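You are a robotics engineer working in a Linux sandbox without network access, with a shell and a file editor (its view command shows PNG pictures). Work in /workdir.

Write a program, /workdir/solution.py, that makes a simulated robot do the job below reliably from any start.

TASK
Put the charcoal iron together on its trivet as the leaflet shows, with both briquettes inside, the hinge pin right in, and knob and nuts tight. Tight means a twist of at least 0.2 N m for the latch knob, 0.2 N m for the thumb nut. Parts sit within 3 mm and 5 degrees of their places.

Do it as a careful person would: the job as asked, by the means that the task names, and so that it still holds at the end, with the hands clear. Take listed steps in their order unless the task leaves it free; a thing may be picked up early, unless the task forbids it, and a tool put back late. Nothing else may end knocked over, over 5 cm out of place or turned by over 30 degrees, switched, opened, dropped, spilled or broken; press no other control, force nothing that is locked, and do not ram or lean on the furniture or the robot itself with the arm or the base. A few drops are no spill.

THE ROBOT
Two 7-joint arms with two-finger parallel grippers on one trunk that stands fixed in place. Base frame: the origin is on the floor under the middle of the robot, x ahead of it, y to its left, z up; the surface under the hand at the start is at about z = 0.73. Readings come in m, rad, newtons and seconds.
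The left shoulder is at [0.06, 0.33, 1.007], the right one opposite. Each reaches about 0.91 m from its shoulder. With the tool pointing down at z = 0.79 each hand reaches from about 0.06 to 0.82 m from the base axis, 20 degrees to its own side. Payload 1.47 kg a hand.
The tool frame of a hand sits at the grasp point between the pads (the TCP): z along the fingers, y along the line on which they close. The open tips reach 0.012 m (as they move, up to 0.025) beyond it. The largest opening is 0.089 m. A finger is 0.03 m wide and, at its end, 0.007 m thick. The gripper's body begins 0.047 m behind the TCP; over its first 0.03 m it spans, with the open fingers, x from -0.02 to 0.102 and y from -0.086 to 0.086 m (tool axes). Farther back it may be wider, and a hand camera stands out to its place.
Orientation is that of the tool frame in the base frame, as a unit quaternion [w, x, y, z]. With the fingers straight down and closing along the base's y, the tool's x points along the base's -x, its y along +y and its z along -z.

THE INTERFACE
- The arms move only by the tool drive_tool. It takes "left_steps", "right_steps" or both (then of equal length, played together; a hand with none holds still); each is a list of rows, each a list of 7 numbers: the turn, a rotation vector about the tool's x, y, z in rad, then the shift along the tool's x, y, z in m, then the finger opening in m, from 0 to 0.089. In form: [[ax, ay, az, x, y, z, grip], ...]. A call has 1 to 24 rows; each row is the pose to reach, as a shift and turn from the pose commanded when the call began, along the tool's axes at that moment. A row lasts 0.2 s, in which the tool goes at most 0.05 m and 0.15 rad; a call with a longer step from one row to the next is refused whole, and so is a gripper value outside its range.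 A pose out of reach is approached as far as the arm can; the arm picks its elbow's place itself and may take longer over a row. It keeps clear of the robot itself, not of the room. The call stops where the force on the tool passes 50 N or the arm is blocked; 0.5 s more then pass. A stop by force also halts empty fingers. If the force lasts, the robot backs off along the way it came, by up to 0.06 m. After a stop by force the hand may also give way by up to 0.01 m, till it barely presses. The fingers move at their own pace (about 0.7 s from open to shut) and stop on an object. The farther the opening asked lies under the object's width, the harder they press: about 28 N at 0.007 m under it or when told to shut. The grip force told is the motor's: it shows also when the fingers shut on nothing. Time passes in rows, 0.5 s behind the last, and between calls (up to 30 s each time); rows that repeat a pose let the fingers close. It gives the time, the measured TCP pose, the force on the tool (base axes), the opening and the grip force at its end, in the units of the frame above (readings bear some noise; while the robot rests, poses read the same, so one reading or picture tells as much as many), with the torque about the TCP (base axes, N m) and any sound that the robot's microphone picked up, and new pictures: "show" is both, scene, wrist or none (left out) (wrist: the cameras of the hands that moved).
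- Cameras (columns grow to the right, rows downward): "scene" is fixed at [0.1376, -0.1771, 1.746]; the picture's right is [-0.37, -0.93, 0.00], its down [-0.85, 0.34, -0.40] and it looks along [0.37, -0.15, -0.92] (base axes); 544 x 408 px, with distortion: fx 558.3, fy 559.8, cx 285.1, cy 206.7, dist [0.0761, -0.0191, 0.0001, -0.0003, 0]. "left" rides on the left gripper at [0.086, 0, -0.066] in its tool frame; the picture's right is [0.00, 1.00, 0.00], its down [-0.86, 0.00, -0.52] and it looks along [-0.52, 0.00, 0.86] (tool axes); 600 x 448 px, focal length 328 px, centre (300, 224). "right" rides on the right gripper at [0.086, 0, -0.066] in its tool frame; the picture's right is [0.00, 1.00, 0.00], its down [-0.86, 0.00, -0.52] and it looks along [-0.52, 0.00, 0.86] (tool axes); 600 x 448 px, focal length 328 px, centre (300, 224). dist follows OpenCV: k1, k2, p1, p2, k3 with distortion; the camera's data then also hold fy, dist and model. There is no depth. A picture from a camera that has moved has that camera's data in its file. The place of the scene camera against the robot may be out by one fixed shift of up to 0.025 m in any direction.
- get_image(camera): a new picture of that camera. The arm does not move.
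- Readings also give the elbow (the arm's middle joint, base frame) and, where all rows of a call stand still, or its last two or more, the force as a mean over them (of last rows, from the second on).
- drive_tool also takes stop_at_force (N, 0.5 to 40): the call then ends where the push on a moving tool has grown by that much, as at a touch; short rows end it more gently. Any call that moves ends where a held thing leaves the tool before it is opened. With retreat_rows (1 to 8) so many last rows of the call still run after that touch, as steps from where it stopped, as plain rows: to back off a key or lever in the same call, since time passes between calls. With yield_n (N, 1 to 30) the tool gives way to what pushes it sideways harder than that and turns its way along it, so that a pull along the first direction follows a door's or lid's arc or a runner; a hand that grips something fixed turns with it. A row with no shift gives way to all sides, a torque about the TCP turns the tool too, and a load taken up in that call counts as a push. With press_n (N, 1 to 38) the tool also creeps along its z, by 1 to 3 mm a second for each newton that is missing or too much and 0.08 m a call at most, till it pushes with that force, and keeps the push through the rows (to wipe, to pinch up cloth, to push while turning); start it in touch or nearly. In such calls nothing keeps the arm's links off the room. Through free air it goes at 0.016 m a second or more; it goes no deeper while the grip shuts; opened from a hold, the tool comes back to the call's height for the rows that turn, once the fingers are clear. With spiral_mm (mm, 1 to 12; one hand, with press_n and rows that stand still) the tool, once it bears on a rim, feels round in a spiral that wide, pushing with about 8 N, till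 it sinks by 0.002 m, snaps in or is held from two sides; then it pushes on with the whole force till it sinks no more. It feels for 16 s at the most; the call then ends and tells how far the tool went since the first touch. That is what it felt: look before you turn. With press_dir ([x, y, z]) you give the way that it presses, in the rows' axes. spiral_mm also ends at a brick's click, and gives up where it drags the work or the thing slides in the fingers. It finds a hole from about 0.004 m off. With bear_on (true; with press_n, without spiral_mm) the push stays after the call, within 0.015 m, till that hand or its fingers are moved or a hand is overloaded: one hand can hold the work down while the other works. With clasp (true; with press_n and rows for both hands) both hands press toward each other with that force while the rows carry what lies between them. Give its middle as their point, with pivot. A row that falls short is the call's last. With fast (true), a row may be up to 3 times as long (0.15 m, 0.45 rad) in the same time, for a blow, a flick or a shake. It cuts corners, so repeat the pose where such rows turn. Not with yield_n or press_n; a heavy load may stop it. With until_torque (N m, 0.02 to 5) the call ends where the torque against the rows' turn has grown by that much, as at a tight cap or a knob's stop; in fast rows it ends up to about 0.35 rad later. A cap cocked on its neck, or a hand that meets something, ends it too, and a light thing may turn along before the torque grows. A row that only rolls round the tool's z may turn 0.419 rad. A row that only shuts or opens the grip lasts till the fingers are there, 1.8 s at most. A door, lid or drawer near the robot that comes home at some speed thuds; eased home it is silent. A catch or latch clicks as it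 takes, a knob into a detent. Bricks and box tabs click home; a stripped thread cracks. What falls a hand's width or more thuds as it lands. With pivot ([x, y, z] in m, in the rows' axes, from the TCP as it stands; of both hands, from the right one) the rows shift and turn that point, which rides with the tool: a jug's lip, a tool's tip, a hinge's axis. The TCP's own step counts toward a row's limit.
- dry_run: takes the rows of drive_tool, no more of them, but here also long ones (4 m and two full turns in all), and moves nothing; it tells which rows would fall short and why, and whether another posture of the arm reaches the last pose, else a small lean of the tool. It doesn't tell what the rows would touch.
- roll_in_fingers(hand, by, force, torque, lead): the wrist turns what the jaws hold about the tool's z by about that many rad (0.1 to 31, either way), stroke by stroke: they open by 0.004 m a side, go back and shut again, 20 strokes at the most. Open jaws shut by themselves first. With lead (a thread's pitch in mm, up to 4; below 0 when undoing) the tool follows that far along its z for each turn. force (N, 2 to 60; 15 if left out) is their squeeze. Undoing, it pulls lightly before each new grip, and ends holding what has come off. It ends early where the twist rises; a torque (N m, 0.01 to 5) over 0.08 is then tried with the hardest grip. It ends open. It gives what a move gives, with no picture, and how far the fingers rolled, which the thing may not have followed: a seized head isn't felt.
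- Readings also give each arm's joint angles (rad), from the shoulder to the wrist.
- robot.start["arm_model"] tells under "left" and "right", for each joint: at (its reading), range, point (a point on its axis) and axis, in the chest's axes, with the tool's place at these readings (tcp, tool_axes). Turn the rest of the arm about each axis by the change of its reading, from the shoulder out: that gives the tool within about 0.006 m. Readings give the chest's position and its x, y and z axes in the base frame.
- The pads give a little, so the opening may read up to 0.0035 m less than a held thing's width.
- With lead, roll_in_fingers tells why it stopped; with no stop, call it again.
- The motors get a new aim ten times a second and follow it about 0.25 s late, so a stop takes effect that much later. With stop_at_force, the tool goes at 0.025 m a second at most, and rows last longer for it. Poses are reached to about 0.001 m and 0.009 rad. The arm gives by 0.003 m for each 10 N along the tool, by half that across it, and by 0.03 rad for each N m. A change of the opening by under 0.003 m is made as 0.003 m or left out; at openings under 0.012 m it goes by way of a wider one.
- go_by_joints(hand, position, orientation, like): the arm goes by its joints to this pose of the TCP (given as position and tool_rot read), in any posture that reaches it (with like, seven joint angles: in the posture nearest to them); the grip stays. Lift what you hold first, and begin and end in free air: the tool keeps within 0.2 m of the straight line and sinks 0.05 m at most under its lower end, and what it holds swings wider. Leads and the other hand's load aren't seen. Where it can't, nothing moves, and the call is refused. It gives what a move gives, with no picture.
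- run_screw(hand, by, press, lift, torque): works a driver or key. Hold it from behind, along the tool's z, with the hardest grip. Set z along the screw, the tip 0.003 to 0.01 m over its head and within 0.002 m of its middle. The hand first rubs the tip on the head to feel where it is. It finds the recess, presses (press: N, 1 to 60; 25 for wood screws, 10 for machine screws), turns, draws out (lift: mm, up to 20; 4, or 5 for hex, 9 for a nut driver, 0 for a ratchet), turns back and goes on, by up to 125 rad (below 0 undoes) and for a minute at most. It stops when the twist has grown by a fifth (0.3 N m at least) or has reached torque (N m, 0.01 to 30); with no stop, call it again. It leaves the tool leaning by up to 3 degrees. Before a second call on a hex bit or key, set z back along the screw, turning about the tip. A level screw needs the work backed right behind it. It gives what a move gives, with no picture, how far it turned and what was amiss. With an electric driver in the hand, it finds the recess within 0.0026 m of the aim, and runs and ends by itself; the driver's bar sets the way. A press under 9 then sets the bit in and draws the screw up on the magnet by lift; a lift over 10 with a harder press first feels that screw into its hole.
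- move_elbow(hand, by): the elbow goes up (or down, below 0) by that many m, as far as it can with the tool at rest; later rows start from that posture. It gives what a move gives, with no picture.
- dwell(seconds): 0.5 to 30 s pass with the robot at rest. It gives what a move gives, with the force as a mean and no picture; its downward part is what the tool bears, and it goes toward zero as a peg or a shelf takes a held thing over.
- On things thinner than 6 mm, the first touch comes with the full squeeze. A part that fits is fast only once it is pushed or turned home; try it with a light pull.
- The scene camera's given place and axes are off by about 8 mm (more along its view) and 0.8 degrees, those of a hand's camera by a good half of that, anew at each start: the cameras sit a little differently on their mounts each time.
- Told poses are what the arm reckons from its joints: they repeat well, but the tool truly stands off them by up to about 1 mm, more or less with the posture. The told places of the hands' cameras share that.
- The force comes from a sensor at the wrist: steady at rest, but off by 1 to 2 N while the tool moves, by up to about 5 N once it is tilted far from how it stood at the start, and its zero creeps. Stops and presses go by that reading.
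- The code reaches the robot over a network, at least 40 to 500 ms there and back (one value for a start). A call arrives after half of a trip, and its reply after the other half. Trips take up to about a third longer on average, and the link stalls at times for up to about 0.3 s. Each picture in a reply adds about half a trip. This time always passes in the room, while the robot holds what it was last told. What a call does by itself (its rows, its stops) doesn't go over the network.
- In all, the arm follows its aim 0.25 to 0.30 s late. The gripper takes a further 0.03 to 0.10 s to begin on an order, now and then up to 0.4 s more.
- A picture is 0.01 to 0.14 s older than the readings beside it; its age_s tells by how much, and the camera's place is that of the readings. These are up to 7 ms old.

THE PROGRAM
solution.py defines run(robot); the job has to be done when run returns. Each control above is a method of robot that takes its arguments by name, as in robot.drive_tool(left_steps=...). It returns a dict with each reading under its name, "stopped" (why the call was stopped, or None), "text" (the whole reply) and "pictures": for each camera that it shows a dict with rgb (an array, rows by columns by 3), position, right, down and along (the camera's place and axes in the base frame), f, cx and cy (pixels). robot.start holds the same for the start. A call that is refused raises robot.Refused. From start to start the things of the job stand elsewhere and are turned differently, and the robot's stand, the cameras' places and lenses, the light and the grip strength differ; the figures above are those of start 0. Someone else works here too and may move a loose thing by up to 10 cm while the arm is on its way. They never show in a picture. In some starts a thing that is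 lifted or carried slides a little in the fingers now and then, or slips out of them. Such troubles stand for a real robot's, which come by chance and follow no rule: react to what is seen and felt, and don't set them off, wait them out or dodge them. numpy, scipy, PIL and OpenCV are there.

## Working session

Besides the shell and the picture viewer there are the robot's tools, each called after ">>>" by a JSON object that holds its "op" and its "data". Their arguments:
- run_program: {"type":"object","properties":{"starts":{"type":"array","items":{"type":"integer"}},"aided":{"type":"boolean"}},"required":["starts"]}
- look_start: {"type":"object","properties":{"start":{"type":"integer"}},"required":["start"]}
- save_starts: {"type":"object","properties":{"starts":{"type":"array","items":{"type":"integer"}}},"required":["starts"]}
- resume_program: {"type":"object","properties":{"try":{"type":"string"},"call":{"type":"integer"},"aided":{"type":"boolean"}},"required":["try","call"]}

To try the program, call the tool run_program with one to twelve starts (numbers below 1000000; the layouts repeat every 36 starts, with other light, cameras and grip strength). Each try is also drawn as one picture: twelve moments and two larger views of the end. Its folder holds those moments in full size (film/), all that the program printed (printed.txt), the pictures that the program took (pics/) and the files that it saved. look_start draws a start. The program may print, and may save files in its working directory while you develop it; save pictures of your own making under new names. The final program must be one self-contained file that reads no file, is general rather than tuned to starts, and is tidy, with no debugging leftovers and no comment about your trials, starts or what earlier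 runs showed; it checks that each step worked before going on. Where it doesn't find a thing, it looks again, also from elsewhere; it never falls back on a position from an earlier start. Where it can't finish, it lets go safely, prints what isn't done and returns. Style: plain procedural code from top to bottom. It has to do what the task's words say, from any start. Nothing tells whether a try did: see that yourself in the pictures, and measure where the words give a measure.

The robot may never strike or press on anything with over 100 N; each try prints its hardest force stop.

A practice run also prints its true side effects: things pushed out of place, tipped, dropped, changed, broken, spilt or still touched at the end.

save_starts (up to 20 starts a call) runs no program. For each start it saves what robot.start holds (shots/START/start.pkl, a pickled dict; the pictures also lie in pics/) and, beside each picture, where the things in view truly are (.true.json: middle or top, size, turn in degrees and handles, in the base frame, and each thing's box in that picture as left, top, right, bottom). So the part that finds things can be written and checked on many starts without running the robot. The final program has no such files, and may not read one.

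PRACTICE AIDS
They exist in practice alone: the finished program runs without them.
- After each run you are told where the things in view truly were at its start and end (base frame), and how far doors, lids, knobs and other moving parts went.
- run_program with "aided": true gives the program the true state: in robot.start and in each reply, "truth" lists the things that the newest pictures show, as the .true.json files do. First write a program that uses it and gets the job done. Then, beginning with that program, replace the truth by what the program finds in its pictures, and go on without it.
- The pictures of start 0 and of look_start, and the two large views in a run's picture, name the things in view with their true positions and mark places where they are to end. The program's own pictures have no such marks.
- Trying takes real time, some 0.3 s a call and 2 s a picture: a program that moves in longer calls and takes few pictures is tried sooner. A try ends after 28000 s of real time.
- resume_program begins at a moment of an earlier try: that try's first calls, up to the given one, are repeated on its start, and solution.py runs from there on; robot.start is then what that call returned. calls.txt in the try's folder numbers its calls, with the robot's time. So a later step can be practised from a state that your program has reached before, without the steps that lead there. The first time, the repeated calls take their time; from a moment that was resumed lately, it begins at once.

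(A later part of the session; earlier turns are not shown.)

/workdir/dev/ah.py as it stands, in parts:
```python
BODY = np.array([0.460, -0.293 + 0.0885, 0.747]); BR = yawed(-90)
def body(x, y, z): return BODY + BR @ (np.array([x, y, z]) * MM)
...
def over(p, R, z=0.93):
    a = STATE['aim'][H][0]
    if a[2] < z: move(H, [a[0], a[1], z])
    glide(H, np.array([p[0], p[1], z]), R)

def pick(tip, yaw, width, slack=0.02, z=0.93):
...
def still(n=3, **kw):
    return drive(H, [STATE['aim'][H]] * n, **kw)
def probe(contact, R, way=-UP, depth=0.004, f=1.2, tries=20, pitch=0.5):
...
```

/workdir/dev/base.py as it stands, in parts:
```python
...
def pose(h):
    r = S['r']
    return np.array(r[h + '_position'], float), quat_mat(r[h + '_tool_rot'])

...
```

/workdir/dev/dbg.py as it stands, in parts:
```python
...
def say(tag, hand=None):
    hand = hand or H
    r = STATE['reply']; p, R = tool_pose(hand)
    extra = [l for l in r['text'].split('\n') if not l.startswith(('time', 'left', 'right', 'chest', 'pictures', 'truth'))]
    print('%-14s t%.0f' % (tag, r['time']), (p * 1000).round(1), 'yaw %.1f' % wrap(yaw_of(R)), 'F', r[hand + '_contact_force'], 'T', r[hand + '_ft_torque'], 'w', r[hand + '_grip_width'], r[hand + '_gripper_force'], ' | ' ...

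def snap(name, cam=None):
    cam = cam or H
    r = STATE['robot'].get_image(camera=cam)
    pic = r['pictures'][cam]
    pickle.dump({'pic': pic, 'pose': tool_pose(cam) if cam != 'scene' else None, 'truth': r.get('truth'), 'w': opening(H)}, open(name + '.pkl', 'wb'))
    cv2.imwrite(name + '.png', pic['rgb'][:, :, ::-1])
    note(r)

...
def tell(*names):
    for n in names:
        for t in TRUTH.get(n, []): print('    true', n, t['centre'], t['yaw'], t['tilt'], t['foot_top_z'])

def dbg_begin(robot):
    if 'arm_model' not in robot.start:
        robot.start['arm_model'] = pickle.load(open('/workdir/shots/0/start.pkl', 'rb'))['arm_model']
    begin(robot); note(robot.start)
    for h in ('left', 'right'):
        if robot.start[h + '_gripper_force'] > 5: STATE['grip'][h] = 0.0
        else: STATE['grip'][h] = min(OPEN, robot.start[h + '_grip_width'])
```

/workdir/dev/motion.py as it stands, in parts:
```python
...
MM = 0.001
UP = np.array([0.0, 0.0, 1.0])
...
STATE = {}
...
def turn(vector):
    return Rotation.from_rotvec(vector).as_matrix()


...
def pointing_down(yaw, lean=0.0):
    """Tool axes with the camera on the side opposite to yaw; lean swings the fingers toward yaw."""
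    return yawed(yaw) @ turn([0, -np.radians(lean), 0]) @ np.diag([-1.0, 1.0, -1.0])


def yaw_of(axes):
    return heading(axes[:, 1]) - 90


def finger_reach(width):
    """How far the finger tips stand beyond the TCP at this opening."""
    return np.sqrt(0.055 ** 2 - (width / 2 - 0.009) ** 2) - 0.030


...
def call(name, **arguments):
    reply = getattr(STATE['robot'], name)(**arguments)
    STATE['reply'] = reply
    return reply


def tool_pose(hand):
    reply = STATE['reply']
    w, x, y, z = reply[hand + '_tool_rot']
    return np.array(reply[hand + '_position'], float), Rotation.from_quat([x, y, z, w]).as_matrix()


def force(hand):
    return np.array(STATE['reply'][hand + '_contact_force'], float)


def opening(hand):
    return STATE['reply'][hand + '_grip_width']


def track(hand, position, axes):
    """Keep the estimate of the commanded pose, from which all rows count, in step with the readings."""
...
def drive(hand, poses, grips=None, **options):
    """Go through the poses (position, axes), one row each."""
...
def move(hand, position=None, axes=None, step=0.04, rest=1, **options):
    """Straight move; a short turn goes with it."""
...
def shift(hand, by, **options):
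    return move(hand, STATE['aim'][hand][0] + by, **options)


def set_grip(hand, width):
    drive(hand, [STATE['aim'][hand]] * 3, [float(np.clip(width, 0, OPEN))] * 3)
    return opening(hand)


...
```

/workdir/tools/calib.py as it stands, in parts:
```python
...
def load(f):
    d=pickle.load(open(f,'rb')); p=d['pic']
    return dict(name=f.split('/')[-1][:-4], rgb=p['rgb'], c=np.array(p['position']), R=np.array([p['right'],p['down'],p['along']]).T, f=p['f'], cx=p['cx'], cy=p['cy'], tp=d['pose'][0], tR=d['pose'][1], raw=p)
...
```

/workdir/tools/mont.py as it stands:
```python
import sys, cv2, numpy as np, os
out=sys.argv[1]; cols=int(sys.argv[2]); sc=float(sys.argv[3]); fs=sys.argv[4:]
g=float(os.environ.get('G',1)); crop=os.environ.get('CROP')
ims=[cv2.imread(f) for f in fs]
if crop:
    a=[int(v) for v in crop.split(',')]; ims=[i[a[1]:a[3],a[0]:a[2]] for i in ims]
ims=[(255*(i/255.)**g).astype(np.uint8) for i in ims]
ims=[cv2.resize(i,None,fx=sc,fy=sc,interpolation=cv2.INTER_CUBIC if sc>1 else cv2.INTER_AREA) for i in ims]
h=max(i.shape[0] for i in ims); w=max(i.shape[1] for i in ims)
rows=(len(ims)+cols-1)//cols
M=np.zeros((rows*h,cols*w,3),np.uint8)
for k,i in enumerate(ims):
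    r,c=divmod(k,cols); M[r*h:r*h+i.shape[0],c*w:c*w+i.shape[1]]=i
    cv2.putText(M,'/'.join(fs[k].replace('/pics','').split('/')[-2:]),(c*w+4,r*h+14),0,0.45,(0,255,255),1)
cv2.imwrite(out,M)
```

>>> {"op": "resume_program", "data": {"try": "runs/014_start0", "call": 127, "aided": true}}

```text
start 0: the program crashed; ended at 266 s after 11 calls; force stops 0; side effects: ci latch is still touched; picture: runs/016_start0/film.png
truly, at the start (base frame, m): fire grate middle [0.538, -0.069, 0.754], turned 160.0 degrees; charcoal briquette middle [0.38, -0.081, 0.748], turned -132.0 degrees; charcoal briquette middle [0.334, -0.291, 0.748], turned 91.0 degrees; iron lid middle [0.591, -0.316, 0.783], turned 87.0 degrees; hinge pin middle [0.488, -0.57, 0.746], turned -90.0 degrees; handle pillar middle [0.383, -0.324, 0.758], turned 15.0 degrees; handle pillar middle [0.345, -0.422, 0.758], turned 32.0 degrees; wooden handle middle [0.314, -0.525, 0.743], turned 111.0 degrees; latch knob middle [0.579, -0.607, 0.745], turned -10.0 degrees; thumb nut middle [0.607, -0.468, 0.737], turned 101.0 degrees; thumb nut middle [0.625, -0.519, 0.737], turned 146.0 degrees; charcoal iron body middle [0.46, -0.293, 0.791], turned -90.0 degrees; pressure screw middle [0.505, 0.065, 0.767], turned -90.0 degrees; wing nut middle [0.435, 0.095, 0.749], turned -90.0 degrees; spacer tube middle [0.58, 0.05, 0.764], turned -90.0 degrees; crank middle [0.322, 0.13, 0.741], turned 0.0 degrees
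truly, at the end (base frame, m): iron lid middle [0.461, -0.293, 0.866], turned -90.0 degrees; hinge pin middle [0.453, -0.194, 0.822], turned -90.0 degrees; handle pillar middle [0.383, -0.324, 0.758], turned 15.0 degrees; handle pillar middle [0.345, -0.422, 0.758], turned 32.0 degrees; wooden handle middle [0.314, -0.525, 0.743], turned 111.0 degrees; latch knob middle [0.461, -0.376, 0.845], turned -90.0 degrees; charcoal iron body middle [0.461, -0.293, 0.791], turned -90.0 degrees; upper roller middle [0.324, 0.44, 0.759], turned -180.0 degrees; lower roller middle [0.404, 0.426, 0.759], turned -180.0 degrees; wing nut middle [0.435, 0.18, 0.749], turned -90.0 degrees; thick washer middle [0.515, 0.195, 0.749], turned -90.0 degrees; crank middle [0.322, 0.13, 0.741], turned 0.0 degrees; coil spring middle [0.58, 0.2, 0.753], turned -90.0 degrees; thick washer middle [0.515, 0.135, 0.749], turned -90.0 degrees; wing nut middle [0.435, 0.095, 0.749], turned -90.0 degrees; leaflet middle [0.809, -0.156, 0.863], turned -87.0 degrees
start          t242 [ 461.  -374.5  856.4] yaw 89.8 F [-1.3, 1.0, 0.3] T [0.04, -0.04, 0.01] w 0.0264 28.3 the right tool went since the first touch: [0.0013, 0.0006, -0.0032] | stopped in row 3 (right hand): it sank and bears again, or is held from two sides; the commanded pose is now the measured one
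first          t243 [ 461.6 -374.2  856.2] yaw 60.0 F [0.0, 0.2, -0.3] T [0.02, -0.02, 0.02] w 0.0264 27.4 
0 t248 [ 461.  -374.5  851.8] w 0.0264 [-2.1 -1.3 -0.1] -0.01 -> [-1.3 -2.7 -0.3] 0.01 yaw 59.7 None
1 t253 [ 460.9 -374.7  851.8] w 0.0264 [-2.5 -1.   0.6] -0.01 -> [ 1.2  0.  -2.3] -0.01 yaw 60.0 None
2 t258 [ 460.8 -374.7  851.8] w 0.0264 [-2.3 -1.4 -0.1] 0.01 -> [ 2.5 -1.  -0.4] 0.02 yaw 59.9 None
3 t263 [ 460.8 -374.8  851.8] w 0.0264 [-1.1 -0.1  2.1] 0.01 -> [1.9 0.7 2.8] 0.02 yaw 60.0 None
Traceback (most recent call last):
  File "solution.py", line 260, in run
    r = drive(H, stroke_rows(p, 120, 60) + [(p, pointing_down(60))] * 2, until_torque=0.3)
  File "solution.py", line 86, in drive
    reply = call('drive_tool', **{hand + '_steps': rows}, **options)
  File "solution.py", line 50, in call
    reply = getattr(STATE['robot'], name)(**arguments)
Refused: row 1 steps farther than a row can; nothing moved
```

```bash
cd /workdir && cat > dev/a6.py <<'EOF'
def rolls(pose, degrees):
    n = int(np.ceil(abs(degrees) / 21))
    return [(pose[0], pose[1] @ turn([0, 0, np.radians(degrees) * k / n])) for k in range(1, n + 1)]
def run(robot):
    dbg_begin(robot)
    say('start')
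    p = STATE['aim'][H][0].copy()
    for k in range(45):
        a = STATE['aim'][H]
        if k:
            p[2] = 0.827 + finger_reach(0.0264)
            rows = [a] + rolls(a, yaw_of(a[1]) % 360 - 120) + [(p, pointing_down(120))] * 4
            drive(H, rows, [0.036] * (len(rows) - 2) + [0.0] * 2)
        f0, t0 = force(H), STATE['reply']['right_ft_torque'][2]
        w = opening(H)
        rows = rolls(STATE['aim'][H], 60 if k else 30)
        r = drive(H, rows + rows[-1:], until_torque=0.3)
        y = yaw_of(tool_pose(H)[1]) % 360
        print(k, 't%.0f' % r['time'], (p * 1000).round(1), 'w', w, f0, t0, '->', force(H), r['right_ft_torque'][2], 'yaw %.1f' % y, r['stopped'])
        if k % 6 == 5 or r['stopped']:
            snap('s%d' % k); tell('latch knob', 'charcoal iron body')
        if r['stopped']: break
        p[:2] += 0.08 * MM * (f0 + force(H))[:2] / 2
    still(3); say('hold')
    set_grip(H, 0.036); say('open'); shift(H, UP * 0.08); snap('end'); tell('latch knob', 'charcoal iron body', 'iron lid')
EOF
cat dev/motion.py dev/dbg.py dev/ah.py dev/a6.py > solution.py
```

```text
(no output)
```

>>> {"op": "resume_program", "data": {"try": "runs/014_start0", "call": 127, "aided": true}}

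```text
start 0: the program ran to its end; ended at 410 s after 84 calls; force stops 0; side effects: none; picture: runs/017_start0/film.png
truly, at the start (base frame, m): fire grate middle [0.538, -0.069, 0.754], turned 160.0 degrees; charcoal briquette middle [0.38, -0.081, 0.748], turned -132.0 degrees; charcoal briquette middle [0.334, -0.291, 0.748], turned 91.0 degrees; iron lid middle [0.591, -0.316, 0.783], turned 87.0 degrees; hinge pin middle [0.488, -0.57, 0.746], turned -90.0 degrees; handle pillar middle [0.383, -0.324, 0.758], turned 15.0 degrees; handle pillar middle [0.345, -0.422, 0.758], turned 32.0 degrees; wooden handle middle [0.314, -0.525, 0.743], turned 111.0 degrees; latch knob middle [0.579, -0.607, 0.745], turned -10.0 degrees; thumb nut middle [0.607, -0.468, 0.737], turned 101.0 degrees; thumb nut middle [0.625, -0.519, 0.737], turned 146.0 degrees; charcoal iron body middle [0.46, -0.293, 0.791], turned -90.0 degrees; pressure screw middle [0.505, 0.065, 0.767], turned -90.0 degrees; wing nut middle [0.435, 0.095, 0.749], turned -90.0 degrees; spacer tube middle [0.58, 0.05, 0.764], turned -90.0 degrees; crank middle [0.322, 0.13, 0.741], turned 0.0 degrees
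truly, at the end (base frame, m): iron lid middle [0.461, -0.293, 0.866], turned -90.0 degrees; hinge pin middle [0.453, -0.194, 0.822], turned -90.0 degrees; handle pillar middle [0.383, -0.324, 0.758], turned 15.0 degrees; handle pillar middle [0.345, -0.422, 0.758], turned 32.0 degrees; wooden handle middle [0.314, -0.525, 0.743], turned 111.0 degrees; latch knob middle [0.461, -0.376, 0.839], turned 171.0 degrees; thumb nut middle [0.607, -0.468, 0.737], turned 101.0 degrees; charcoal iron body middle [0.461, -0.293, 0.791], turned -90.0 degrees; upper roller middle [0.324, 0.44, 0.759], turned -180.0 degrees; lower roller middle [0.404, 0.426, 0.759], turned -180.0 degrees; wing nut middle [0.435, 0.18, 0.749], turned -90.0 degrees; thick washer middle [0.515, 0.195, 0.749], turned -90.0 degrees; crank middle [0.322, 0.13, 0.741], turned 0.0 degrees; coil spring middle [0.58, 0.2, 0.753], turned -90.0 degrees; thick washer middle [0.515, 0.135, 0.749], turned -90.0 degrees; wing nut middle [0.435, 0.095, 0.749], turned -90.0 degrees
.0 yaw 59.9 None
23 t347 [ 461.1 -375.1  851.8] w 0.0264 [-0.2  0.1  0. ] 0.02 -> [ 2.6 -0.6 -0.3] 0.02 yaw 59.9 None
    true latch knob [0.461, -0.376, 0.842] -157.0 0 [0.826, 0.857]
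    true charcoal iron body [0.461, -0.293, 0.791] -90.0 0 [0.747, 0.836]
24 t352 [ 461.2 -375.2  851.8] w 0.0264 [0.6 0.5 0. ] 0.01 -> [-0.1  0.2  0.1] -0.01 yaw 59.8 None
25 t356 [ 461.2 -375.1  851.8] w 0.026 [-2.3 -0.7  0.4] 0.01 -> [ 0.3 -0.2 -0.4] -0.03 yaw 59.8 None
26 t360 [ 461.2 -375.2  851.8] w 0.026 [-0.1 -0.4  0. ] 0.01 -> [ 0.1 -0.1  0.2] -0.03 yaw 59.8 None
27 t365 [ 461.2 -375.2  851.8] w 0.026 [-2.5  0.2  0.6] 0.0 -> [0.1 0.  0.1] -0.01 yaw 59.8 None
28 t370 [ 461.1 -375.2  851.8] w 0.026 [-0.1 -0.3  0.1] 0.0 -> [0.4 0.  0.2] -0.03 yaw 60.1 None
29 t374 [ 461.1 -375.2  851.8] w 0.026 [-1.1 -0.8  0.3] 0.02 -> [0.2 0.  0.1] -0.03 yaw 59.7 None
    true latch knob [0.461, -0.376, 0.841] -160.0 0 [0.825, 0.856]
    true charcoal iron body [0.461, -0.293, 0.791] -90.0 0 [0.747, 0.836]
30 t379 [ 461.  -375.2  851.8] w 0.026 [-0.6  0.3  0.4] 0.01 -> [1.4 1.9 0.2] 0.01 yaw 59.7 None
31 t383 [ 461.1 -375.1  851.8] w 0.026 [0.4 0.  0.1] 0.02 -> [ 0.4 -0.3  0.2] -0.04 yaw 60.0 None
32 t387 [ 461.1 -375.1  851.8] w 0.026 [-0.4 -0.3  0.1] 0.01 -> [ 0.1 -0.4  0. ] -0.03 yaw 60.0 None
33 t392 [ 461.1 -375.2  851.8] w 0.026 [-0.5 -0.5  0. ] 0.02 -> [ 0.  -0.3  0.1] -0.03 yaw 60.1 None
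34 t396 [ 461.1 -375.2  851.8] w 0.026 [-0.9 -0.4  0.2] 0.01 -> [ 0.  -0.3  0. ] -0.04 yaw 59.7 None
35 t401 [ 461.  -375.2  851.8] w 0.026 [-0.1 -0.3  0.2] 0.02 -> [ 2.9 -0.9  0.1] 0.02 yaw 59.8 None
    true latch knob [0.461, -0.376, 0.84] -163.0 0 [0.824, 0.855]
    true charcoal iron body [0.461, -0.293, 0.791] -90.0 0 [0.747, 0.836]
36 t405 [ 461.2 -375.3  851.8] w 0.026 [-0.4 -0.2  0. ] 0.01 -> [-0.1 -1.3  0.2] -0.06 yaw 89.0 stopped in row 3 (right hand): the torque grew by the amount asked; the commanded pose is now the measured one
    true latch knob [0.461, -0.376, 0.839] 171.0 0 [0.824, 0.855]
    true charcoal iron body [0.461, -0.293, 0.791] -90.0 0 [0.747, 0.836]
hold           t407 [ 461.2 -375.1  852.2] yaw 89.0 F [-0.6, -2.3, 0.5] T [0.03, 0.01, -0.05] w 0.0264 27.7 
open           t408 [ 461.1 -374.7  852.2] yaw 89.0 F [-0.5, -0.1, 0.2] T [0.03, -0.07, -0.01] w 0.0363 0.2 
    true latch knob [0.461, -0.376, 0.839] 171.0 0 [0.824, 0.855]
    true charcoal iron body [0.461, -0.293, 0.791] -90.0 0 [0.747, 0.836]
    true iron lid [0.461, -0.293, 0.866] -90.0 0 [0.813, 0.919]
```

```bash
cd /workdir && tail -8 runs/017_start0/calls.txt; head -12 runs/017_start0/printed.txt | cut -c1-200; python3 - <<'EOF'
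import pickle
d=pickle.load(open('/workdir/runs/017_start0/end.pkl','rb'))
for t in d['truth']: print(t)
EOF
```

```text
204 401.0 s get_image
205 404.0 s drive_tool
206 405.3 s drive_tool
207 405.5 s get_image
208 407.0 s drive_tool
209 408.5 s drive_tool
210 409.9 s drive_tool
211 410.1 s get_image
start          t242 [ 461.  -374.5  856.4] yaw 89.8 F [-1.3, 1.0, 0.3] T [0.04, -0.04, 0.01] w 0.0264 28.3 the right tool went since the first touch: [0.0013, 0.0006, -0.0032] | stopped in row 3 (righ
0 t243 [ 461.  -374.5  856.4] w 0.0264 [-1.3  1.   0.3] 0.01 -> [ 0.1  0.  -0.8] -0.03 yaw 59.6 None
1 t247 [ 461.  -374.5  851.8] w 0.0264 [-2.9 -0.2  1.8] -0.02 -> [ 0.5 -0.2 -0.4] -0.03 yaw 60.1 None
2 t252 [ 460.9 -374.5  851.8] w 0.0264 [-1.1 -0.4 -0.2] 0.02 -> [ 2.5 -0.8 -0.5] 0.02 yaw 59.7 None
3 t256 [ 460.9 -374.5  851.8] w 0.0264 [-1.5 -0.8  0. ] 0.02 -> [ 2.6 -0.9 -0.5] 0.02 yaw 59.7 None
4 t260 [ 461.  -374.6  851.8] w 0.0264 [ 0.  -0.1 -0.5] 0.01 -> [ 2.8 -0.9 -0.5] 0.02 yaw 59.7 None
5 t265 [ 461.1 -374.6  851.8] w 0.0264 [-0.8 -1.5  0.1] 0.01 -> [ 0.7 -0.7 -0.4] -0.03 yaw 60.1 None
    true latch knob [0.461, -0.376, 0.845] -151.0 0 [0.829, 0.86]
    true charcoal iron body [0.461, -0.293, 0.791] -90.0 0 [0.747, 0.836]
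6 t270 [ 461.1 -374.7  851.8] w 0.0264 [-0.8 -0.4 -0.3] 0.02 -> [ 2.5 -0.9 -0.6] 0.02 yaw 60.0 None
7 t274 [ 461.1 -374.8  851.8] w 0.0264 [ 0.3  0.6 -0.5] 0.02 -> [ 1.   0.  -0.6] -0.03 yaw 60.0 None
8 t279 [ 461.2 -374.7  851.8] w 0.0264 [-1.6 -0.6 -0.5] 0.01 -> [ 2.8 -0.8 -0.4] 0.02 yaw 59.8 None
{'name': 'iron lid', 'centre': [0.461, -0.293, 0.866], 'size': [0.215, 0.096, 0.106], 'yaw': -90.0, 'tilt': 0, 'foot_top_z': [0.813, 0.919]}
{'name': 'hinge pin', 'centre': [0.453, -0.194, 0.822], 'size': [0.018, 0.016, 0.065], 'yaw': -90.0, 'tilt': 91, 'foot_top_z': [0.813, 0.832]}
{'name': 'handle pillar', 'centre': [0.383, -0.324, 0.758], 'size': [0.018, 0.018, 0.056], 'yaw': 15.0, 'tilt': 0, 'foot_top_z': [0.73, 0.786]}
{'name': 'handle pillar', 'centre': [0.345, -0.422, 0.758], 'size': [0.018, 0.018, 0.056], 'yaw': 32.0, 'tilt': 0, 'foot_top_z': [0.73, 0.786]}
{'name': 'wooden handle', 'centre': [0.314, -0.525, 0.743], 'size': [0.136, 0.028, 0.026], 'yaw': 111.0, 'tilt': 0, 'foot_top_z': [0.73, 0.756]}
{'name': 'latch knob', 'centre': [0.461, -0.376, 0.839], 'size': [0.027, 0.027, 0.031], 'yaw': 171.0, 'tilt': 0, 'foot_top_z': [0.824, 0.855]}
{'name': 'thumb nut', 'centre': [0.607, -0.468, 0.737], 'size': [0.027, 0.027, 0.014], 'yaw': 101.0, 'tilt': 0, 'foot_top_z': [0.73, 0.744]}
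{'name': 'charcoal iron body', 'centre': [0.461, -0.293, 0.791], 'size': [0.215, 0.096, 0.089], 'yaw': -90.0, 'tilt': 0, 'foot_top_z': [0.747, 0.836]}
{'name': 'upper roller', 'centre': [0.324, 0.44, 0.759], 'size': [0.042, 0.042, 0.27], 'yaw': -180.0, 'tilt': 90, 'foot_top_z': [0.737, 0.781]}
{'name': 'lower roller', 'centre': [0.404, 0.426, 0.759], 'size': [0.042, 0.042, 0.299], 'yaw': -180.0, 'tilt': 90, 'foot_top_z': [0.737, 0.781]}
{'name': 'wing nut', 'centre': [0.435, 0.18, 0.749], 'size': [0.04, 0.017, 0.022], 'yaw': -90.0, 'tilt': 0, 'foot_top_z': [0.738, 0.76]}
{'name': 'thick washer', 'centre': [0.515, 0.195, 0.749], 'size': [0.024, 0.024, 0.004], 'yaw': -90.0, 'tilt': 0, 'foot_top_z': [0.747, 0.751]}
{'name': 'crank', 'centre': [0.322, 0.13, 0.741], 'size': [0.076, 0.022, 0.08], 'yaw': 0.0, 'tilt': 90, 'foot_top_z': [0.73, 0.752]}
{'name': 'coil spring', 'centre': [0.58, 0.2, 0.753], 'size': [0.017, 0.017, 0.03], 'yaw': -90.0, 'tilt': 0, 'foot_top_z': [0.738, 0.768]}
{'name': 'thick washer', 'centre': [0.515, 0.135, 0.749], 'size': [0.024, 0.024, 0.004], 'yaw': -90.0, 'tilt': 0, 'foot_top_z': [0.747, 0.751]}
{'name': 'wing nut', 'centre': [0.435, 0.095, 0.749], 'size': [0.04, 0.017, 0.022], 'yaw': -90.0, 'tilt': 0, 'foot_top_z': [0.738, 0.76]}
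```

View /workdir/runs/017_start0/end.png

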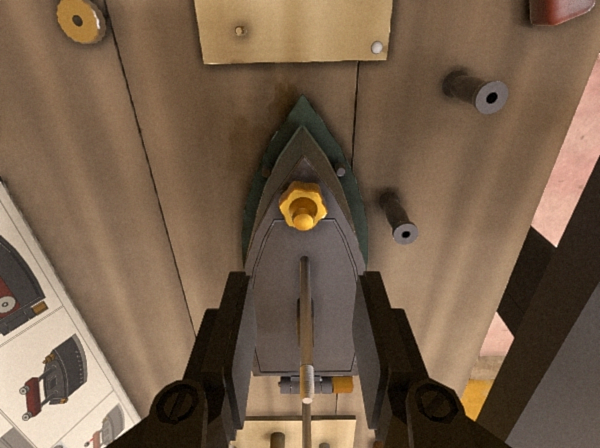

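```bash
cd /workdir
cat >> dev/ah.py <<'EOF'
def rolls(pose, degrees):
    n = int(np.ceil(abs(degrees) / 21))
    return [(pose[0], pose[1] @ turn([0, 0, np.radians(degrees) * k / n])) for k in range(1, n + 1)]
EOF
cat > dev/a7.py <<'EOF'
def run(robot):
    dbg_begin(robot)
    BODY[:] += [0.001, 0.0013, 0]
    say('start')
    for k in range(14):
        r = drive(H, rolls(STATE['aim'][H], 1.0) * 3)
        print(k, 'yaw %.1f' % yaw_of(tool_pose(H)[1]), r['right_ft_torque'], force(H), opening(H), r.get('sound'))
        if abs(r['right_ft_torque'][2]) > 0.42: break
    snap('tight'); tell('latch knob', 'charcoal iron body')
    set_grip(H, 0.036); say('open'); shift(H, UP * 0.12)
    for i, (xy, rod, yaw) in enumerate([((0.345, -0.422), 26, 180), ((0.383, -0.324), 126, 90)]):
        tip = np.array([xy[0], xy[1] + 0.001, 0.786 - 0.020])
        set_grip(H, 0.036); over(tip, pointing_down(yaw), 0.99); move(H, tip + UP * 0.075); snap('p%d_see' % i)
        pick(tip, yaw, 0.018, slack=0.016, z=0.84); snap('p%d_held' % i); tell('handle pillar')
        R = pointing_down(180)
        contact = body(rod, 0, 172) + UP * (0.036 + finger_reach(0.018))
        over(contact, R, 1.0); snap('p%d_high' % i)
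        move(H, contact + UP * 0.006); snap('p%d_over' % i); tell('handle pillar', 'iron lid')
        ok = probe(contact, R, depth=0.005, tries=25)
        snap('p%d_in' % i); tell('handle pillar')
        if not ok: return
        shift(H, -UP * 0.095, step=0.004, stop_at_force=5); say('down'); snap('p%d_down' % i); tell('handle pillar', 'iron lid')
        set_grip(H, 0.034); shift(H, UP * 0.08); snap('p%d_end' % i); tell('handle pillar')
EOF
cat dev/motion.py dev/dbg.py dev/ah.py dev/a7.py > solution.py
```

```text
(no output)
```

>>> {"op": "resume_program", "data": {"try": "runs/017_start0", "call": 208, "aided": true}}

```text
start 0: the program ran to its end; ended at 517 s after 75 calls; force stops 0; side effects: none; picture: runs/018_start0/film.png
truly, at the start (base frame, m): fire grate middle [0.538, -0.069, 0.754], turned 160.0 degrees; charcoal briquette middle [0.38, -0.081, 0.748], turned -132.0 degrees; charcoal briquette middle [0.334, -0.291, 0.748], turned 91.0 degrees; iron lid middle [0.591, -0.316, 0.783], turned 87.0 degrees; hinge pin middle [0.488, -0.57, 0.746], turned -90.0 degrees; handle pillar middle [0.383, -0.324, 0.758], turned 15.0 degrees; handle pillar middle [0.345, -0.422, 0.758], turned 32.0 degrees; wooden handle middle [0.314, -0.525, 0.743], turned 111.0 degrees; latch knob middle [0.579, -0.607, 0.745], turned -10.0 degrees; thumb nut middle [0.607, -0.468, 0.737], turned 101.0 degrees; thumb nut middle [0.625, -0.519, 0.737], turned 146.0 degrees; charcoal iron body middle [0.46, -0.293, 0.791], turned -90.0 degrees; pressure screw middle [0.505, 0.065, 0.767], turned -90.0 degrees; wing nut middle [0.435, 0.095, 0.749], turned -90.0 degrees; spacer tube middle [0.58, 0.05, 0.764], turned -90.0 degrees; crank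 middle [0.322, 0.13, 0.741], turned 0.0 degrees
truly, at the end (base frame, m): iron lid middle [0.461, -0.293, 0.866], turned -90.0 degrees; hinge pin middle [0.453, -0.194, 0.822], turned -90.0 degrees; handle pillar middle [0.46, -0.33, 0.852], turned 113.0 degrees; handle pillar middle [0.461, -0.231, 0.852], turned 35.0 degrees; wooden handle middle [0.314, -0.525, 0.743], turned 111.0 degrees; latch knob middle [0.461, -0.376, 0.839], turned 170.0 degrees; charcoal iron body middle [0.461, -0.293, 0.791], turned -90.0 degrees; upper roller middle [0.324, 0.44, 0.759], turned -180.0 degrees; lower roller middle [0.404, 0.426, 0.759], turned -180.0 degrees; wing nut middle [0.435, 0.18, 0.749], turned -90.0 degrees; thick washer middle [0.515, 0.195, 0.749], turned -90.0 degrees; crank middle [0.322, 0.13, 0.741], turned 0.0 degrees; coil spring middle [0.58, 0.2, 0.753], turned -90.0 degrees; thick washer middle [0.515, 0.135, 0.749], turned -90.0 degrees; wing nut middle [0.435, 0.095, 0.749], turned -90.0 degrees; bearing block middle [0.38, 0.645, 0.761], turned -90.0 degrees
6]
    true handle pillar [0.462, -0.23, 0.942] 21.0 0 [0.914, 0.97]
down           t461 [ 461.2 -229.4  964.4] yaw 179.7 F [-0.5, -0.3, -0.6] T [0.05, -0.08, -0.01] w 0.0167 28.4 stopped in row 5 (right hand): the force on the tool changed by as much as was asked; the commanded pose now lies on the row's line, as far along as the tool got
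    true handle pillar [0.383, -0.324, 0.758] 15.0 0 [0.73, 0.786]
    true handle pillar [0.462, -0.23, 0.931] 21.0 1 [0.903, 0.96]
    true iron lid [0.461, -0.293, 0.866] -90.0 0 [0.813, 0.919]
    true handle pillar [0.383, -0.324, 0.758] 15.0 0 [0.73, 0.786]
    true handle pillar [0.461, -0.231, 0.852] 35.0 0 [0.824, 0.88]
down           t477 [ 383.2 -323.5  803.9] yaw 90.2 F [-1.4, -0.7, 1.0] T [0.04, -0.14, -0.02] w 0.0341 0.2 stopped in row 2 (right hand): the force on the tool changed by as much as was asked; the commanded pose now lies on the row's line, as far along as the tool got
grip           t479 [ 383.2 -323.5  803.9] yaw 90.2 F [-0.3, 0.0, 0.0] T [0.03, -0.02, -0.02] w 0.0167 27.4 
lifted         t480 [ 383.9 -323.1  833.5] yaw 90.2 F [-0.6, -0.3, -0.8] T [0.06, -0.1, -0.01] w 0.0167 27.8 
    true handle pillar [0.384, -0.323, 0.788] 24.0 1 [0.76, 0.816]
    true handle pillar [0.461, -0.231, 0.852] 35.0 0 [0.824, 0.88]
    true handle pillar [0.461, -0.33, 0.94] 114.0 0 [0.912, 0.968]
    true handle pillar [0.461, -0.231, 0.852] 35.0 0 [0.824, 0.88]
    true iron lid [0.461, -0.293, 0.866] -90.0 0 [0.813, 0.919]
  probe 0 [ 0.4 -0.4 -2.4] [-0.2 -0.4  0.1] [0.03 0.04 0.  ] True
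  probe 1 [-0.2  0.   0.4] [-0.5 -1.  -1. ] [-0.02 -0.01 -0.01] True
  probe 2 [0.5 0.6 2.2] [-1.2 -1.3 -0.7] [ 0.04 -0.04  0.  ] True
  probe 3 [-0.  -0.4 -4.7] [-0.6 -0.2 -0.6] [-0.02 -0.02  0.01] False
    true handle pillar [0.461, -0.33, 0.93] 113.0 1 [0.901, 0.958]
    true handle pillar [0.461, -0.231, 0.852] 35.0 0 [0.824, 0.88]
down           t513 [ 460.6 -329.5  897.4] yaw -179.9 F [0.3, -0.5, -0.4] T [0.0, -0.08, 0.0] w 0.0167 28.4 stopped in row 22 (right hand): the force on the tool changed by as much as was asked; the commanded pose now lies on the row's line, as far along as the tool got
    true handle pillar [0.46, -0.33, 0.852] 113.0 0 [0.824, 0.88]
    true handle pillar [0.461, -0.231, 0.852] 35.0 0 [0.824, 0.88]
    true iron lid [0.461, -0.293, 0.866] -90.0 0 [0.813, 0.919]
    true handle pillar [0.46, -0.33, 0.852] 113.0 0 [0.824, 0.88]
    true handle pillar [0.461, -0.231, 0.852] 35.0 0 [0.824, 0.88]
```

```bash
cd /workdir && head -42 runs/018_start0/printed.txt | cut -c1-170; R=runs/018_start0; G=0.7 python3 tools/mont.py tmp/m.png 3 0.8 $R/p0_see.png $R/p0_held.png $R/p0_high.png $R/p0_over.png $R/p1_see.png $R/p1_over.png
```

```text
start          t407 [ 461.  -375.   852.3] yaw 89.0 F [-0.6, -2.3, 0.5] T [0.03, 0.01, -0.05] w 0.0264 28.3 
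0 yaw 88.5 [-0.02, -0.17, 0.25] [ 0.1 -0.6  0. ] 0.0264 None
1 yaw 87.4 [0.01, -0.03, 0.22] [0.3 0.1 0.2] 0.0264 None
2 yaw 86.5 [0.06, -0.06, 0.23] [-0.3 -0.3  0.2] 0.0264 None
3 yaw 85.4 [0.0, 0.09, 0.18] [0.3 0.1 0.1] 0.0264 None
4 yaw 84.7 [0.04, 0.01, 0.2] [ 0.6 -0.4  0.2] 0.0264 None
5 yaw 83.4 [-0.01, 0.01, 0.18] [0.4 0.1 0.1] 0.0264 None
6 yaw 82.5 [0.03, -0.1, 0.19] [ 0.1 -0.3  0.2] 0.0264 None
7 yaw 81.6 [0.04, 0.06, 0.15] [-0.6 -0.1  0.5] 0.0264 None
8 yaw 80.3 [0.03, -0.07, 0.17] [ 0.2 -0.2  0.3] 0.0264 None
9 yaw 79.6 [0.0, -0.07, 0.15] [-0.8  0.   0.9] 0.0264 None
10 yaw 78.3 [0.07, 0.03, 0.11] [ 0.  -0.4  0.1] 0.0264 None
11 yaw 77.5 [0.09, -0.06, 0.14] [-0.7 -0.5  0.4] 0.0264 None
12 yaw 76.4 [0.04, -0.07, 0.11] [-0.1 -0.2  0.3] 0.0264 None
13 yaw 75.3 [0.02, -0.11, 0.09] [-0.4 -0.2  0.4] 0.0264 None
    true latch knob [0.461, -0.376, 0.839] 170.0 0 [0.824, 0.855]
    true charcoal iron body [0.461, -0.293, 0.791] -90.0 0 [0.747, 0.836]
open           t428 [ 461.2 -374.2  852. ] yaw 75.3 F [-0.4, -0.3, 0.3] T [0.05, -0.07, -0.01] w 0.0356 0.1 
down           t444 [ 344.8 -421.6  791. ] yaw 179.7 F [-0.5, 0.0, 0.1] T [0.0, -0.07, -0.01] w 0.0356 0.1 
grip           t445 [ 344.9 -421.6  791.1] yaw -179.8 F [-0.3, -0.3, 0.3] T [0.03, -0.05, -0.01] w 0.0176 27.6 
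lifted         t447 [ 344.7 -421.4  821.2] yaw -179.8 F [-0.5, 0.0, -0.6] T [0.0, -0.09, -0.02] w 0.0176 28.1 
    true handle pillar [0.383, -0.324, 0.758] 15.0 0 [0.73, 0.786]
    true handle pillar [0.345, -0.422, 0.788] 32.0 0 [0.76, 0.816]
    true handle pillar [0.383, -0.324, 0.758] 15.0 0 [0.73, 0.786]
    true handle pillar [0.462, -0.229, 0.953] 32.0 0 [0.925, 0.981]
    true iron lid [0.461, -0.293, 0.866] -90.0 0 [0.813, 0.919]
  probe 0 [ 0.3 -0.1 -5. ] [-0.5 -0.1 -0.5] [-0.01  0.03  0.  ] False
    true handle pillar [0.383, -0.324, 0.758] 15.0 0 [0.73, 0.786]
    true handle pillar [0.462, -0.23, 0.942] 21.0 0 [0.914, 0.97]
down           t461 [ 461.2 -229.4  964.4] yaw 179.7 F [-0.5, -0.3, -0.6] T [0.05, -0.08, -0.01] w 0.0167 28.4 stopped in row 5 (right hand): the force on the tool change
    true handle pillar [0.383, -0.324, 0.758] 15.0 0 [0.73, 0.786]
    true handle pillar [0.462, -0.23, 0.931] 21.0 1 [0.903, 0.96]
    true iron lid [0.461, -0.293, 0.866] -90.0 0 [0.813, 0.919]
    true handle pillar [0.383, -0.324, 0.758] 15.0 0 [0.73, 0.786]
    true handle pillar [0.461, -0.231, 0.852] 35.0 0 [0.824, 0.88]
down           t477 [ 383.2 -323.5  803.9] yaw 90.2 F [-1.4, -0.7, 1.0] T [0.04, -0.14, -0.02] w 0.0341 0.2 stopped in row 2 (right hand): the force on the tool changed b
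grip           t479 [ 383.2 -323.5  803.9] yaw 90.2 F [-0.3, 0.0, 0.0] T [0.03, -0.02, -0.02] w 0.0167 27.4 
lifted         t480 [ 383.9 -323.1  833.5] yaw 90.2 F [-0.6, -0.3, -0.8] T [0.06, -0.1, -0.01] w 0.0167 27.8 
    true handle pillar [0.384, -0.323, 0.788] 24.0 1 [0.76, 0.816]
    true handle pillar [0.461, -0.231, 0.852] 35.0 0 [0.824, 0.88]
    true handle pillar [0.461, -0.33, 0.94] 114.0 0 [0.912, 0.968]
    true handle pillar [0.461, -0.231, 0.852] 35.0 0 [0.824, 0.88]
```

View /workdir/tmp/m.png

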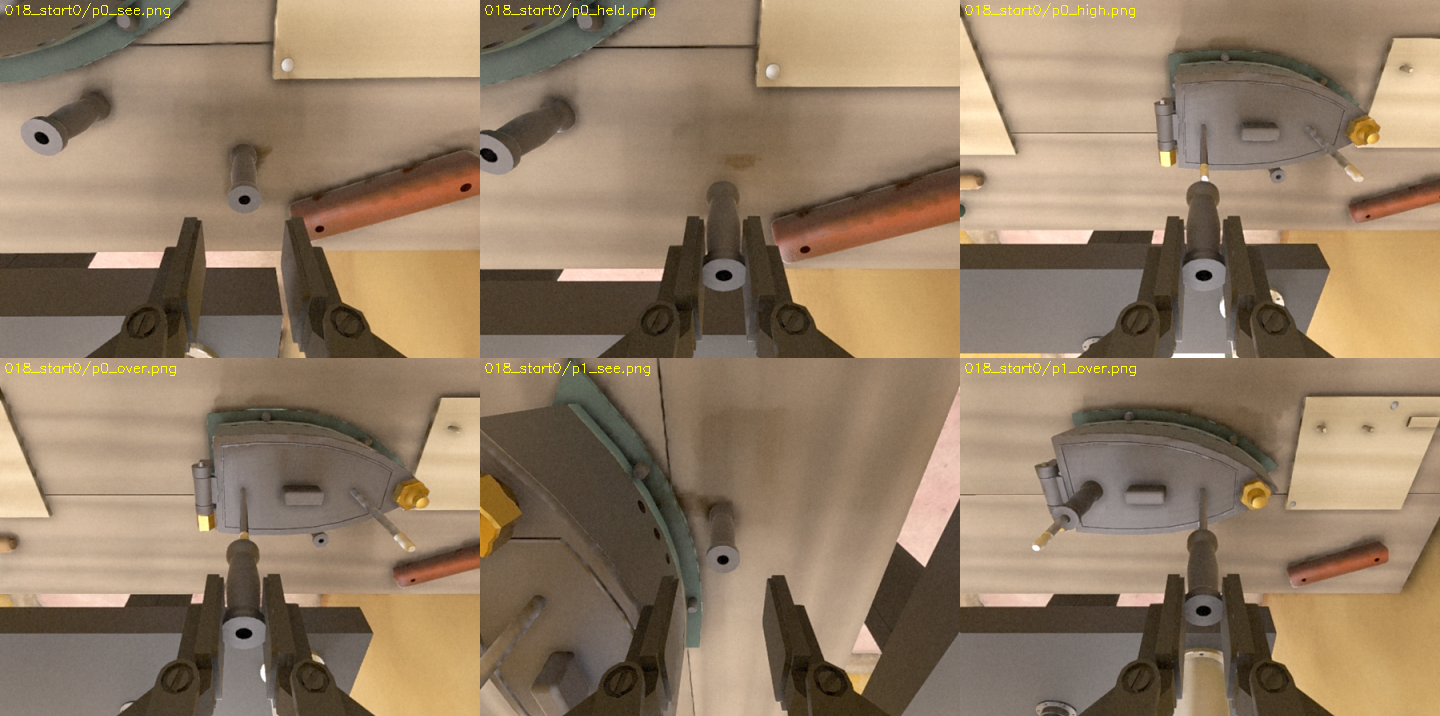

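```bash
cd /workdir
tail -3 runs/018_start0/calls.txt
cat > dev/a8.py <<'EOF'
def run(robot):
    dbg_begin(robot)
    BODY[:] += [0.001, 0.0013, 0]
    tip = np.array([0.314, -0.524, 0.737])
    set_grip(H, 0.046); over(tip, pointing_down(111), 0.99); move(H, tip + UP * 0.085); snap('h_see')
    pick(tip, 111, 0.028, slack=0.016, z=0.82); snap('h_held'); tell('wooden handle')
    R = pointing_down(90)
    contact = body(76, 0, 172) + UP * (0.007 + finger_reach(0.028))
    over(contact, R, 0.99); snap('h_high')
    move(H, contact + UP * 0.006); snap('h_over'); tell('wooden handle', 'iron lid')
    ok = probe(contact, R, depth=0.005, tries=25)
    snap('h_in'); tell('wooden handle')
    if not ok: return
    shift(H, -UP * 0.045, step=0.002, stop_at_force=5); say('down'); snap('h_down'); tell('wooden handle', 'iron lid')
    set_grip(H, 0.044); shift(H, UP * 0.06); snap('h_end'); tell('wooden handle')
    tip = np.array([0.607, -0.467, 0.733])
    set_grip(H, 0.044); over(tip, pointing_down(270), 0.99); move(H, tip + UP * 0.075); snap('n_see')
    pick(tip, 270, 0.0266, slack=0.016, z=0.82); snap('n_held'); tell('thumb nut')
    R = pointing_down(180)
    contact = body(26, 0, 172) + UP * (0.003 + finger_reach(0.0266))
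    over(contact, R, 0.99); snap('n_high')
    move(H, contact + UP * 0.006); snap('n_over'); tell('thumb nut')
    move(H, contact - UP * 0.008, step=0.0005, stop_at_force=2); say('touch'); print(contact); snap('n_touch'); tell('thumb nut')
    still(3, press_n=5, spiral_mm=2); say('spiral'); snap('n_sp'); tell('thumb nut', 'wooden handle')
EOF
cat dev/motion.py dev/dbg.py dev/ah.py dev/a8.py > solution.py
```

```text
281 515.3 s drive_tool
282 516.6 s drive_tool
283 516.8 s get_image
```

>>> {"op": "resume_program", "data": {"try": "runs/018_start0", "call": 283, "aided": true}}

```text
start 0: the program ran to its end; ended at 596 s after 47 calls; force stops 0; side effects: ci nut0 is still touched; picture: runs/019_start0/film.png
truly, at the start (base frame, m): fire grate middle [0.538, -0.069, 0.754], turned 160.0 degrees; charcoal briquette middle [0.38, -0.081, 0.748], turned -132.0 degrees; charcoal briquette middle [0.334, -0.291, 0.748], turned 91.0 degrees; iron lid middle [0.591, -0.316, 0.783], turned 87.0 degrees; hinge pin middle [0.488, -0.57, 0.746], turned -90.0 degrees; handle pillar middle [0.383, -0.324, 0.758], turned 15.0 degrees; handle pillar middle [0.345, -0.422, 0.758], turned 32.0 degrees; wooden handle middle [0.314, -0.525, 0.743], turned 111.0 degrees; latch knob middle [0.579, -0.607, 0.745], turned -10.0 degrees; thumb nut middle [0.607, -0.468, 0.737], turned 101.0 degrees; thumb nut middle [0.625, -0.519, 0.737], turned 146.0 degrees; charcoal iron body middle [0.46, -0.293, 0.791], turned -90.0 degrees; pressure screw middle [0.505, 0.065, 0.767], turned -90.0 degrees; wing nut middle [0.435, 0.095, 0.749], turned -90.0 degrees; spacer tube middle [0.58, 0.05, 0.764], turned -90.0 degrees; crank middle [0.322, 0.13, 0.741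], turned 0.0 degrees
truly, at the end (base frame, m): iron lid middle [0.46, -0.293, 0.866], turned -90.0 degrees; hinge pin middle [0.452, -0.194, 0.822], turned -90.0 degrees; handle pillar middle [0.46, -0.33, 0.852], turned 114.0 degrees; handle pillar middle [0.46, -0.231, 0.852], turned 35.0 degrees; wooden handle middle [0.46, -0.281, 0.893], turned 90.0 degrees; latch knob middle [0.461, -0.376, 0.839], turned 170.0 degrees; thumb nut middle [0.46, -0.23, 0.919], turned 13.0 degrees; thumb nut middle [0.625, -0.519, 0.737], turned 146.0 degrees; charcoal iron body middle [0.461, -0.293, 0.791], turned -90.0 degrees; upper roller middle [0.324, 0.44, 0.759], turned -180.0 degrees; lower roller middle [0.404, 0.426, 0.759], turned -180.0 degrees; pressure screw middle [0.505, 0.065, 0.767], turned -90.0 degrees; spacer tube middle [0.58, 0.05, 0.764], turned -90.0 degrees; wing nut middle [0.435, 0.18, 0.749], turned -90.0 degrees; leaflet middle [0.809, -0.156, 0.863], turned -87.0 degrees; thick washer middle [0.515, 0.195, 0.749], turned -90.0 degrees
down           t531 [ 314.1 -523.5  761.4] yaw 111.0 F [-0.5, 0.0, -0.1] T [0.01, -0.07, -0.01] w 0.0431 0.0 
grip           t533 [ 314.1 -523.5  761.5] yaw 111.0 F [-0.3, -0.1, 0.1] T [0.02, -0.05, -0.01] w 0.0279 27.9 
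lifted         t534 [ 314.4 -523.9  791.8] yaw 111.0 F [-0.7, -0.1, -0.8] T [0.02, -0.1, -0.01] w 0.0279 28.3 
    true wooden handle [0.315, -0.525, 0.773] 111.0 0 [0.76, 0.786]
    true wooden handle [0.461, -0.281, 0.939] 90.0 0 [0.926, 0.952]
    true iron lid [0.461, -0.293, 0.866] -90.0 0 [0.813, 0.919]
  probe 0 [ 0.1  0.4 -4.7] [-0.2 -0.4 -0.5] [0.04 0.01 0.  ] False
    true wooden handle [0.461, -0.281, 0.927] 90.0 0 [0.914, 0.941]
down           t551 [ 461.3 -278.9  935.3] yaw 90.1 F [-0.8, -0.1, 0.2] T [-0.02, -0.08, -0.02] w 0.0279 29.0 stopped in row 7 (right hand): the force on the tool changed by as much as was asked; the commanded pose now lies on the row's line, as far along as the tool got
    true wooden handle [0.461, -0.281, 0.917] 90.0 0 [0.903, 0.93]
    true iron lid [0.461, -0.293, 0.866] -90.0 0 [0.813, 0.919]
    true wooden handle [0.46, -0.281, 0.893] 90.0 0 [0.88, 0.906]
down           t571 [ 607.2 -466.4  758. ] yaw -90.0 F [-0.3, -0.1, 0.1] T [0.02, -0.04, -0.01] w 0.044 0.0 
grip           t572 [ 607.5 -466.5  758.3] yaw -90.0 F [-0.6, 0.1, 0.3] T [0.02, -0.04, -0.01] w 0.026 28.1 
lifted         t574 [ 607.3 -466.7  788.2] yaw -90.0 F [-0.4, 0.1, -0.6] T [0.01, -0.06, -0.01] w 0.026 28.2 
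    true thumb nut [0.607, -0.467, 0.767] 102.0 1 [0.76, 0.774]
    true thumb nut [0.625, -0.519, 0.737] 146.0 0 [0.73, 0.744]
    true thumb nut [0.461, -0.23, 0.932] 12.0 1 [0.925, 0.939]
touch          t589 [ 460.8 -229.7  940.1] yaw -179.8 F [-0.9, -1.7, 0.5] T [0.04, -0.05, -0.01] w 0.026 28.4 stopped in row 5 (right hand): the force on the tool changed by as much as was asked; the commanded pose now lies on the row's line, as far along as the tool got
[ 0.461      -0.2292      0.94683165]
    true thumb nut [0.461, -0.23, 0.919] 12.0 0 [0.912, 0.926]
spiral         t596 [ 459.8 -230.1  940. ] yaw 179.5 F [-2.1, -0.7, 0.8] T [0.03, -0.07, -0.01] w 0.026 27.7 the right tool went since the first touch: [-0.0011, -0.0003, -0.0002] | stopped in row 3 (right hand): it sank and bears again, or is held from two sides; the commanded pose is now the measured one
    true thumb nut [0.46, -0.23, 0.919] 13.0 0 [0.912, 0.926]
    true wooden handle [0.46, -0.281, 0.893] 90.0 0 [0.88, 0.906]
```

```bash
cd /workdir
tail -3 runs/019_start0/calls.txt
cat > dev/a9.py <<'EOF'
def run(robot):
    dbg_begin(robot)
    BODY[:] += [0.001, 0.0013, 0]
    for k in range(4):
        r = call('roll_in_fingers', hand='right', by=20, lead=1.0, force=15, torque=0.3)
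        say('roll'); snap('r%d' % k); tell('thumb nut', 'charcoal iron body')
        track(H, *tool_pose(H)); STATE['grip'][H] = opening(H)
        if r['stopped']: break
    set_grip(H, 0)
    for k in range(12):
        r = drive(H, rolls(STATE['aim'][H], 1.0) * 3)
        print(k, 'yaw %.1f' % yaw_of(tool_pose(H)[1]), r['right_ft_torque'], force(H), opening(H), r['right_gripper_force'])
        if abs(r['right_ft_torque'][2]) > 0.42: break
    snap('tight'); tell('thumb nut', 'charcoal iron body')
EOF
cat dev/motion.py dev/dbg.py dev/ah.py dev/a9.py > solution.py
```

```text
328 589.1 s get_image
329 595.5 s drive_tool
330 595.7 s get_image
```

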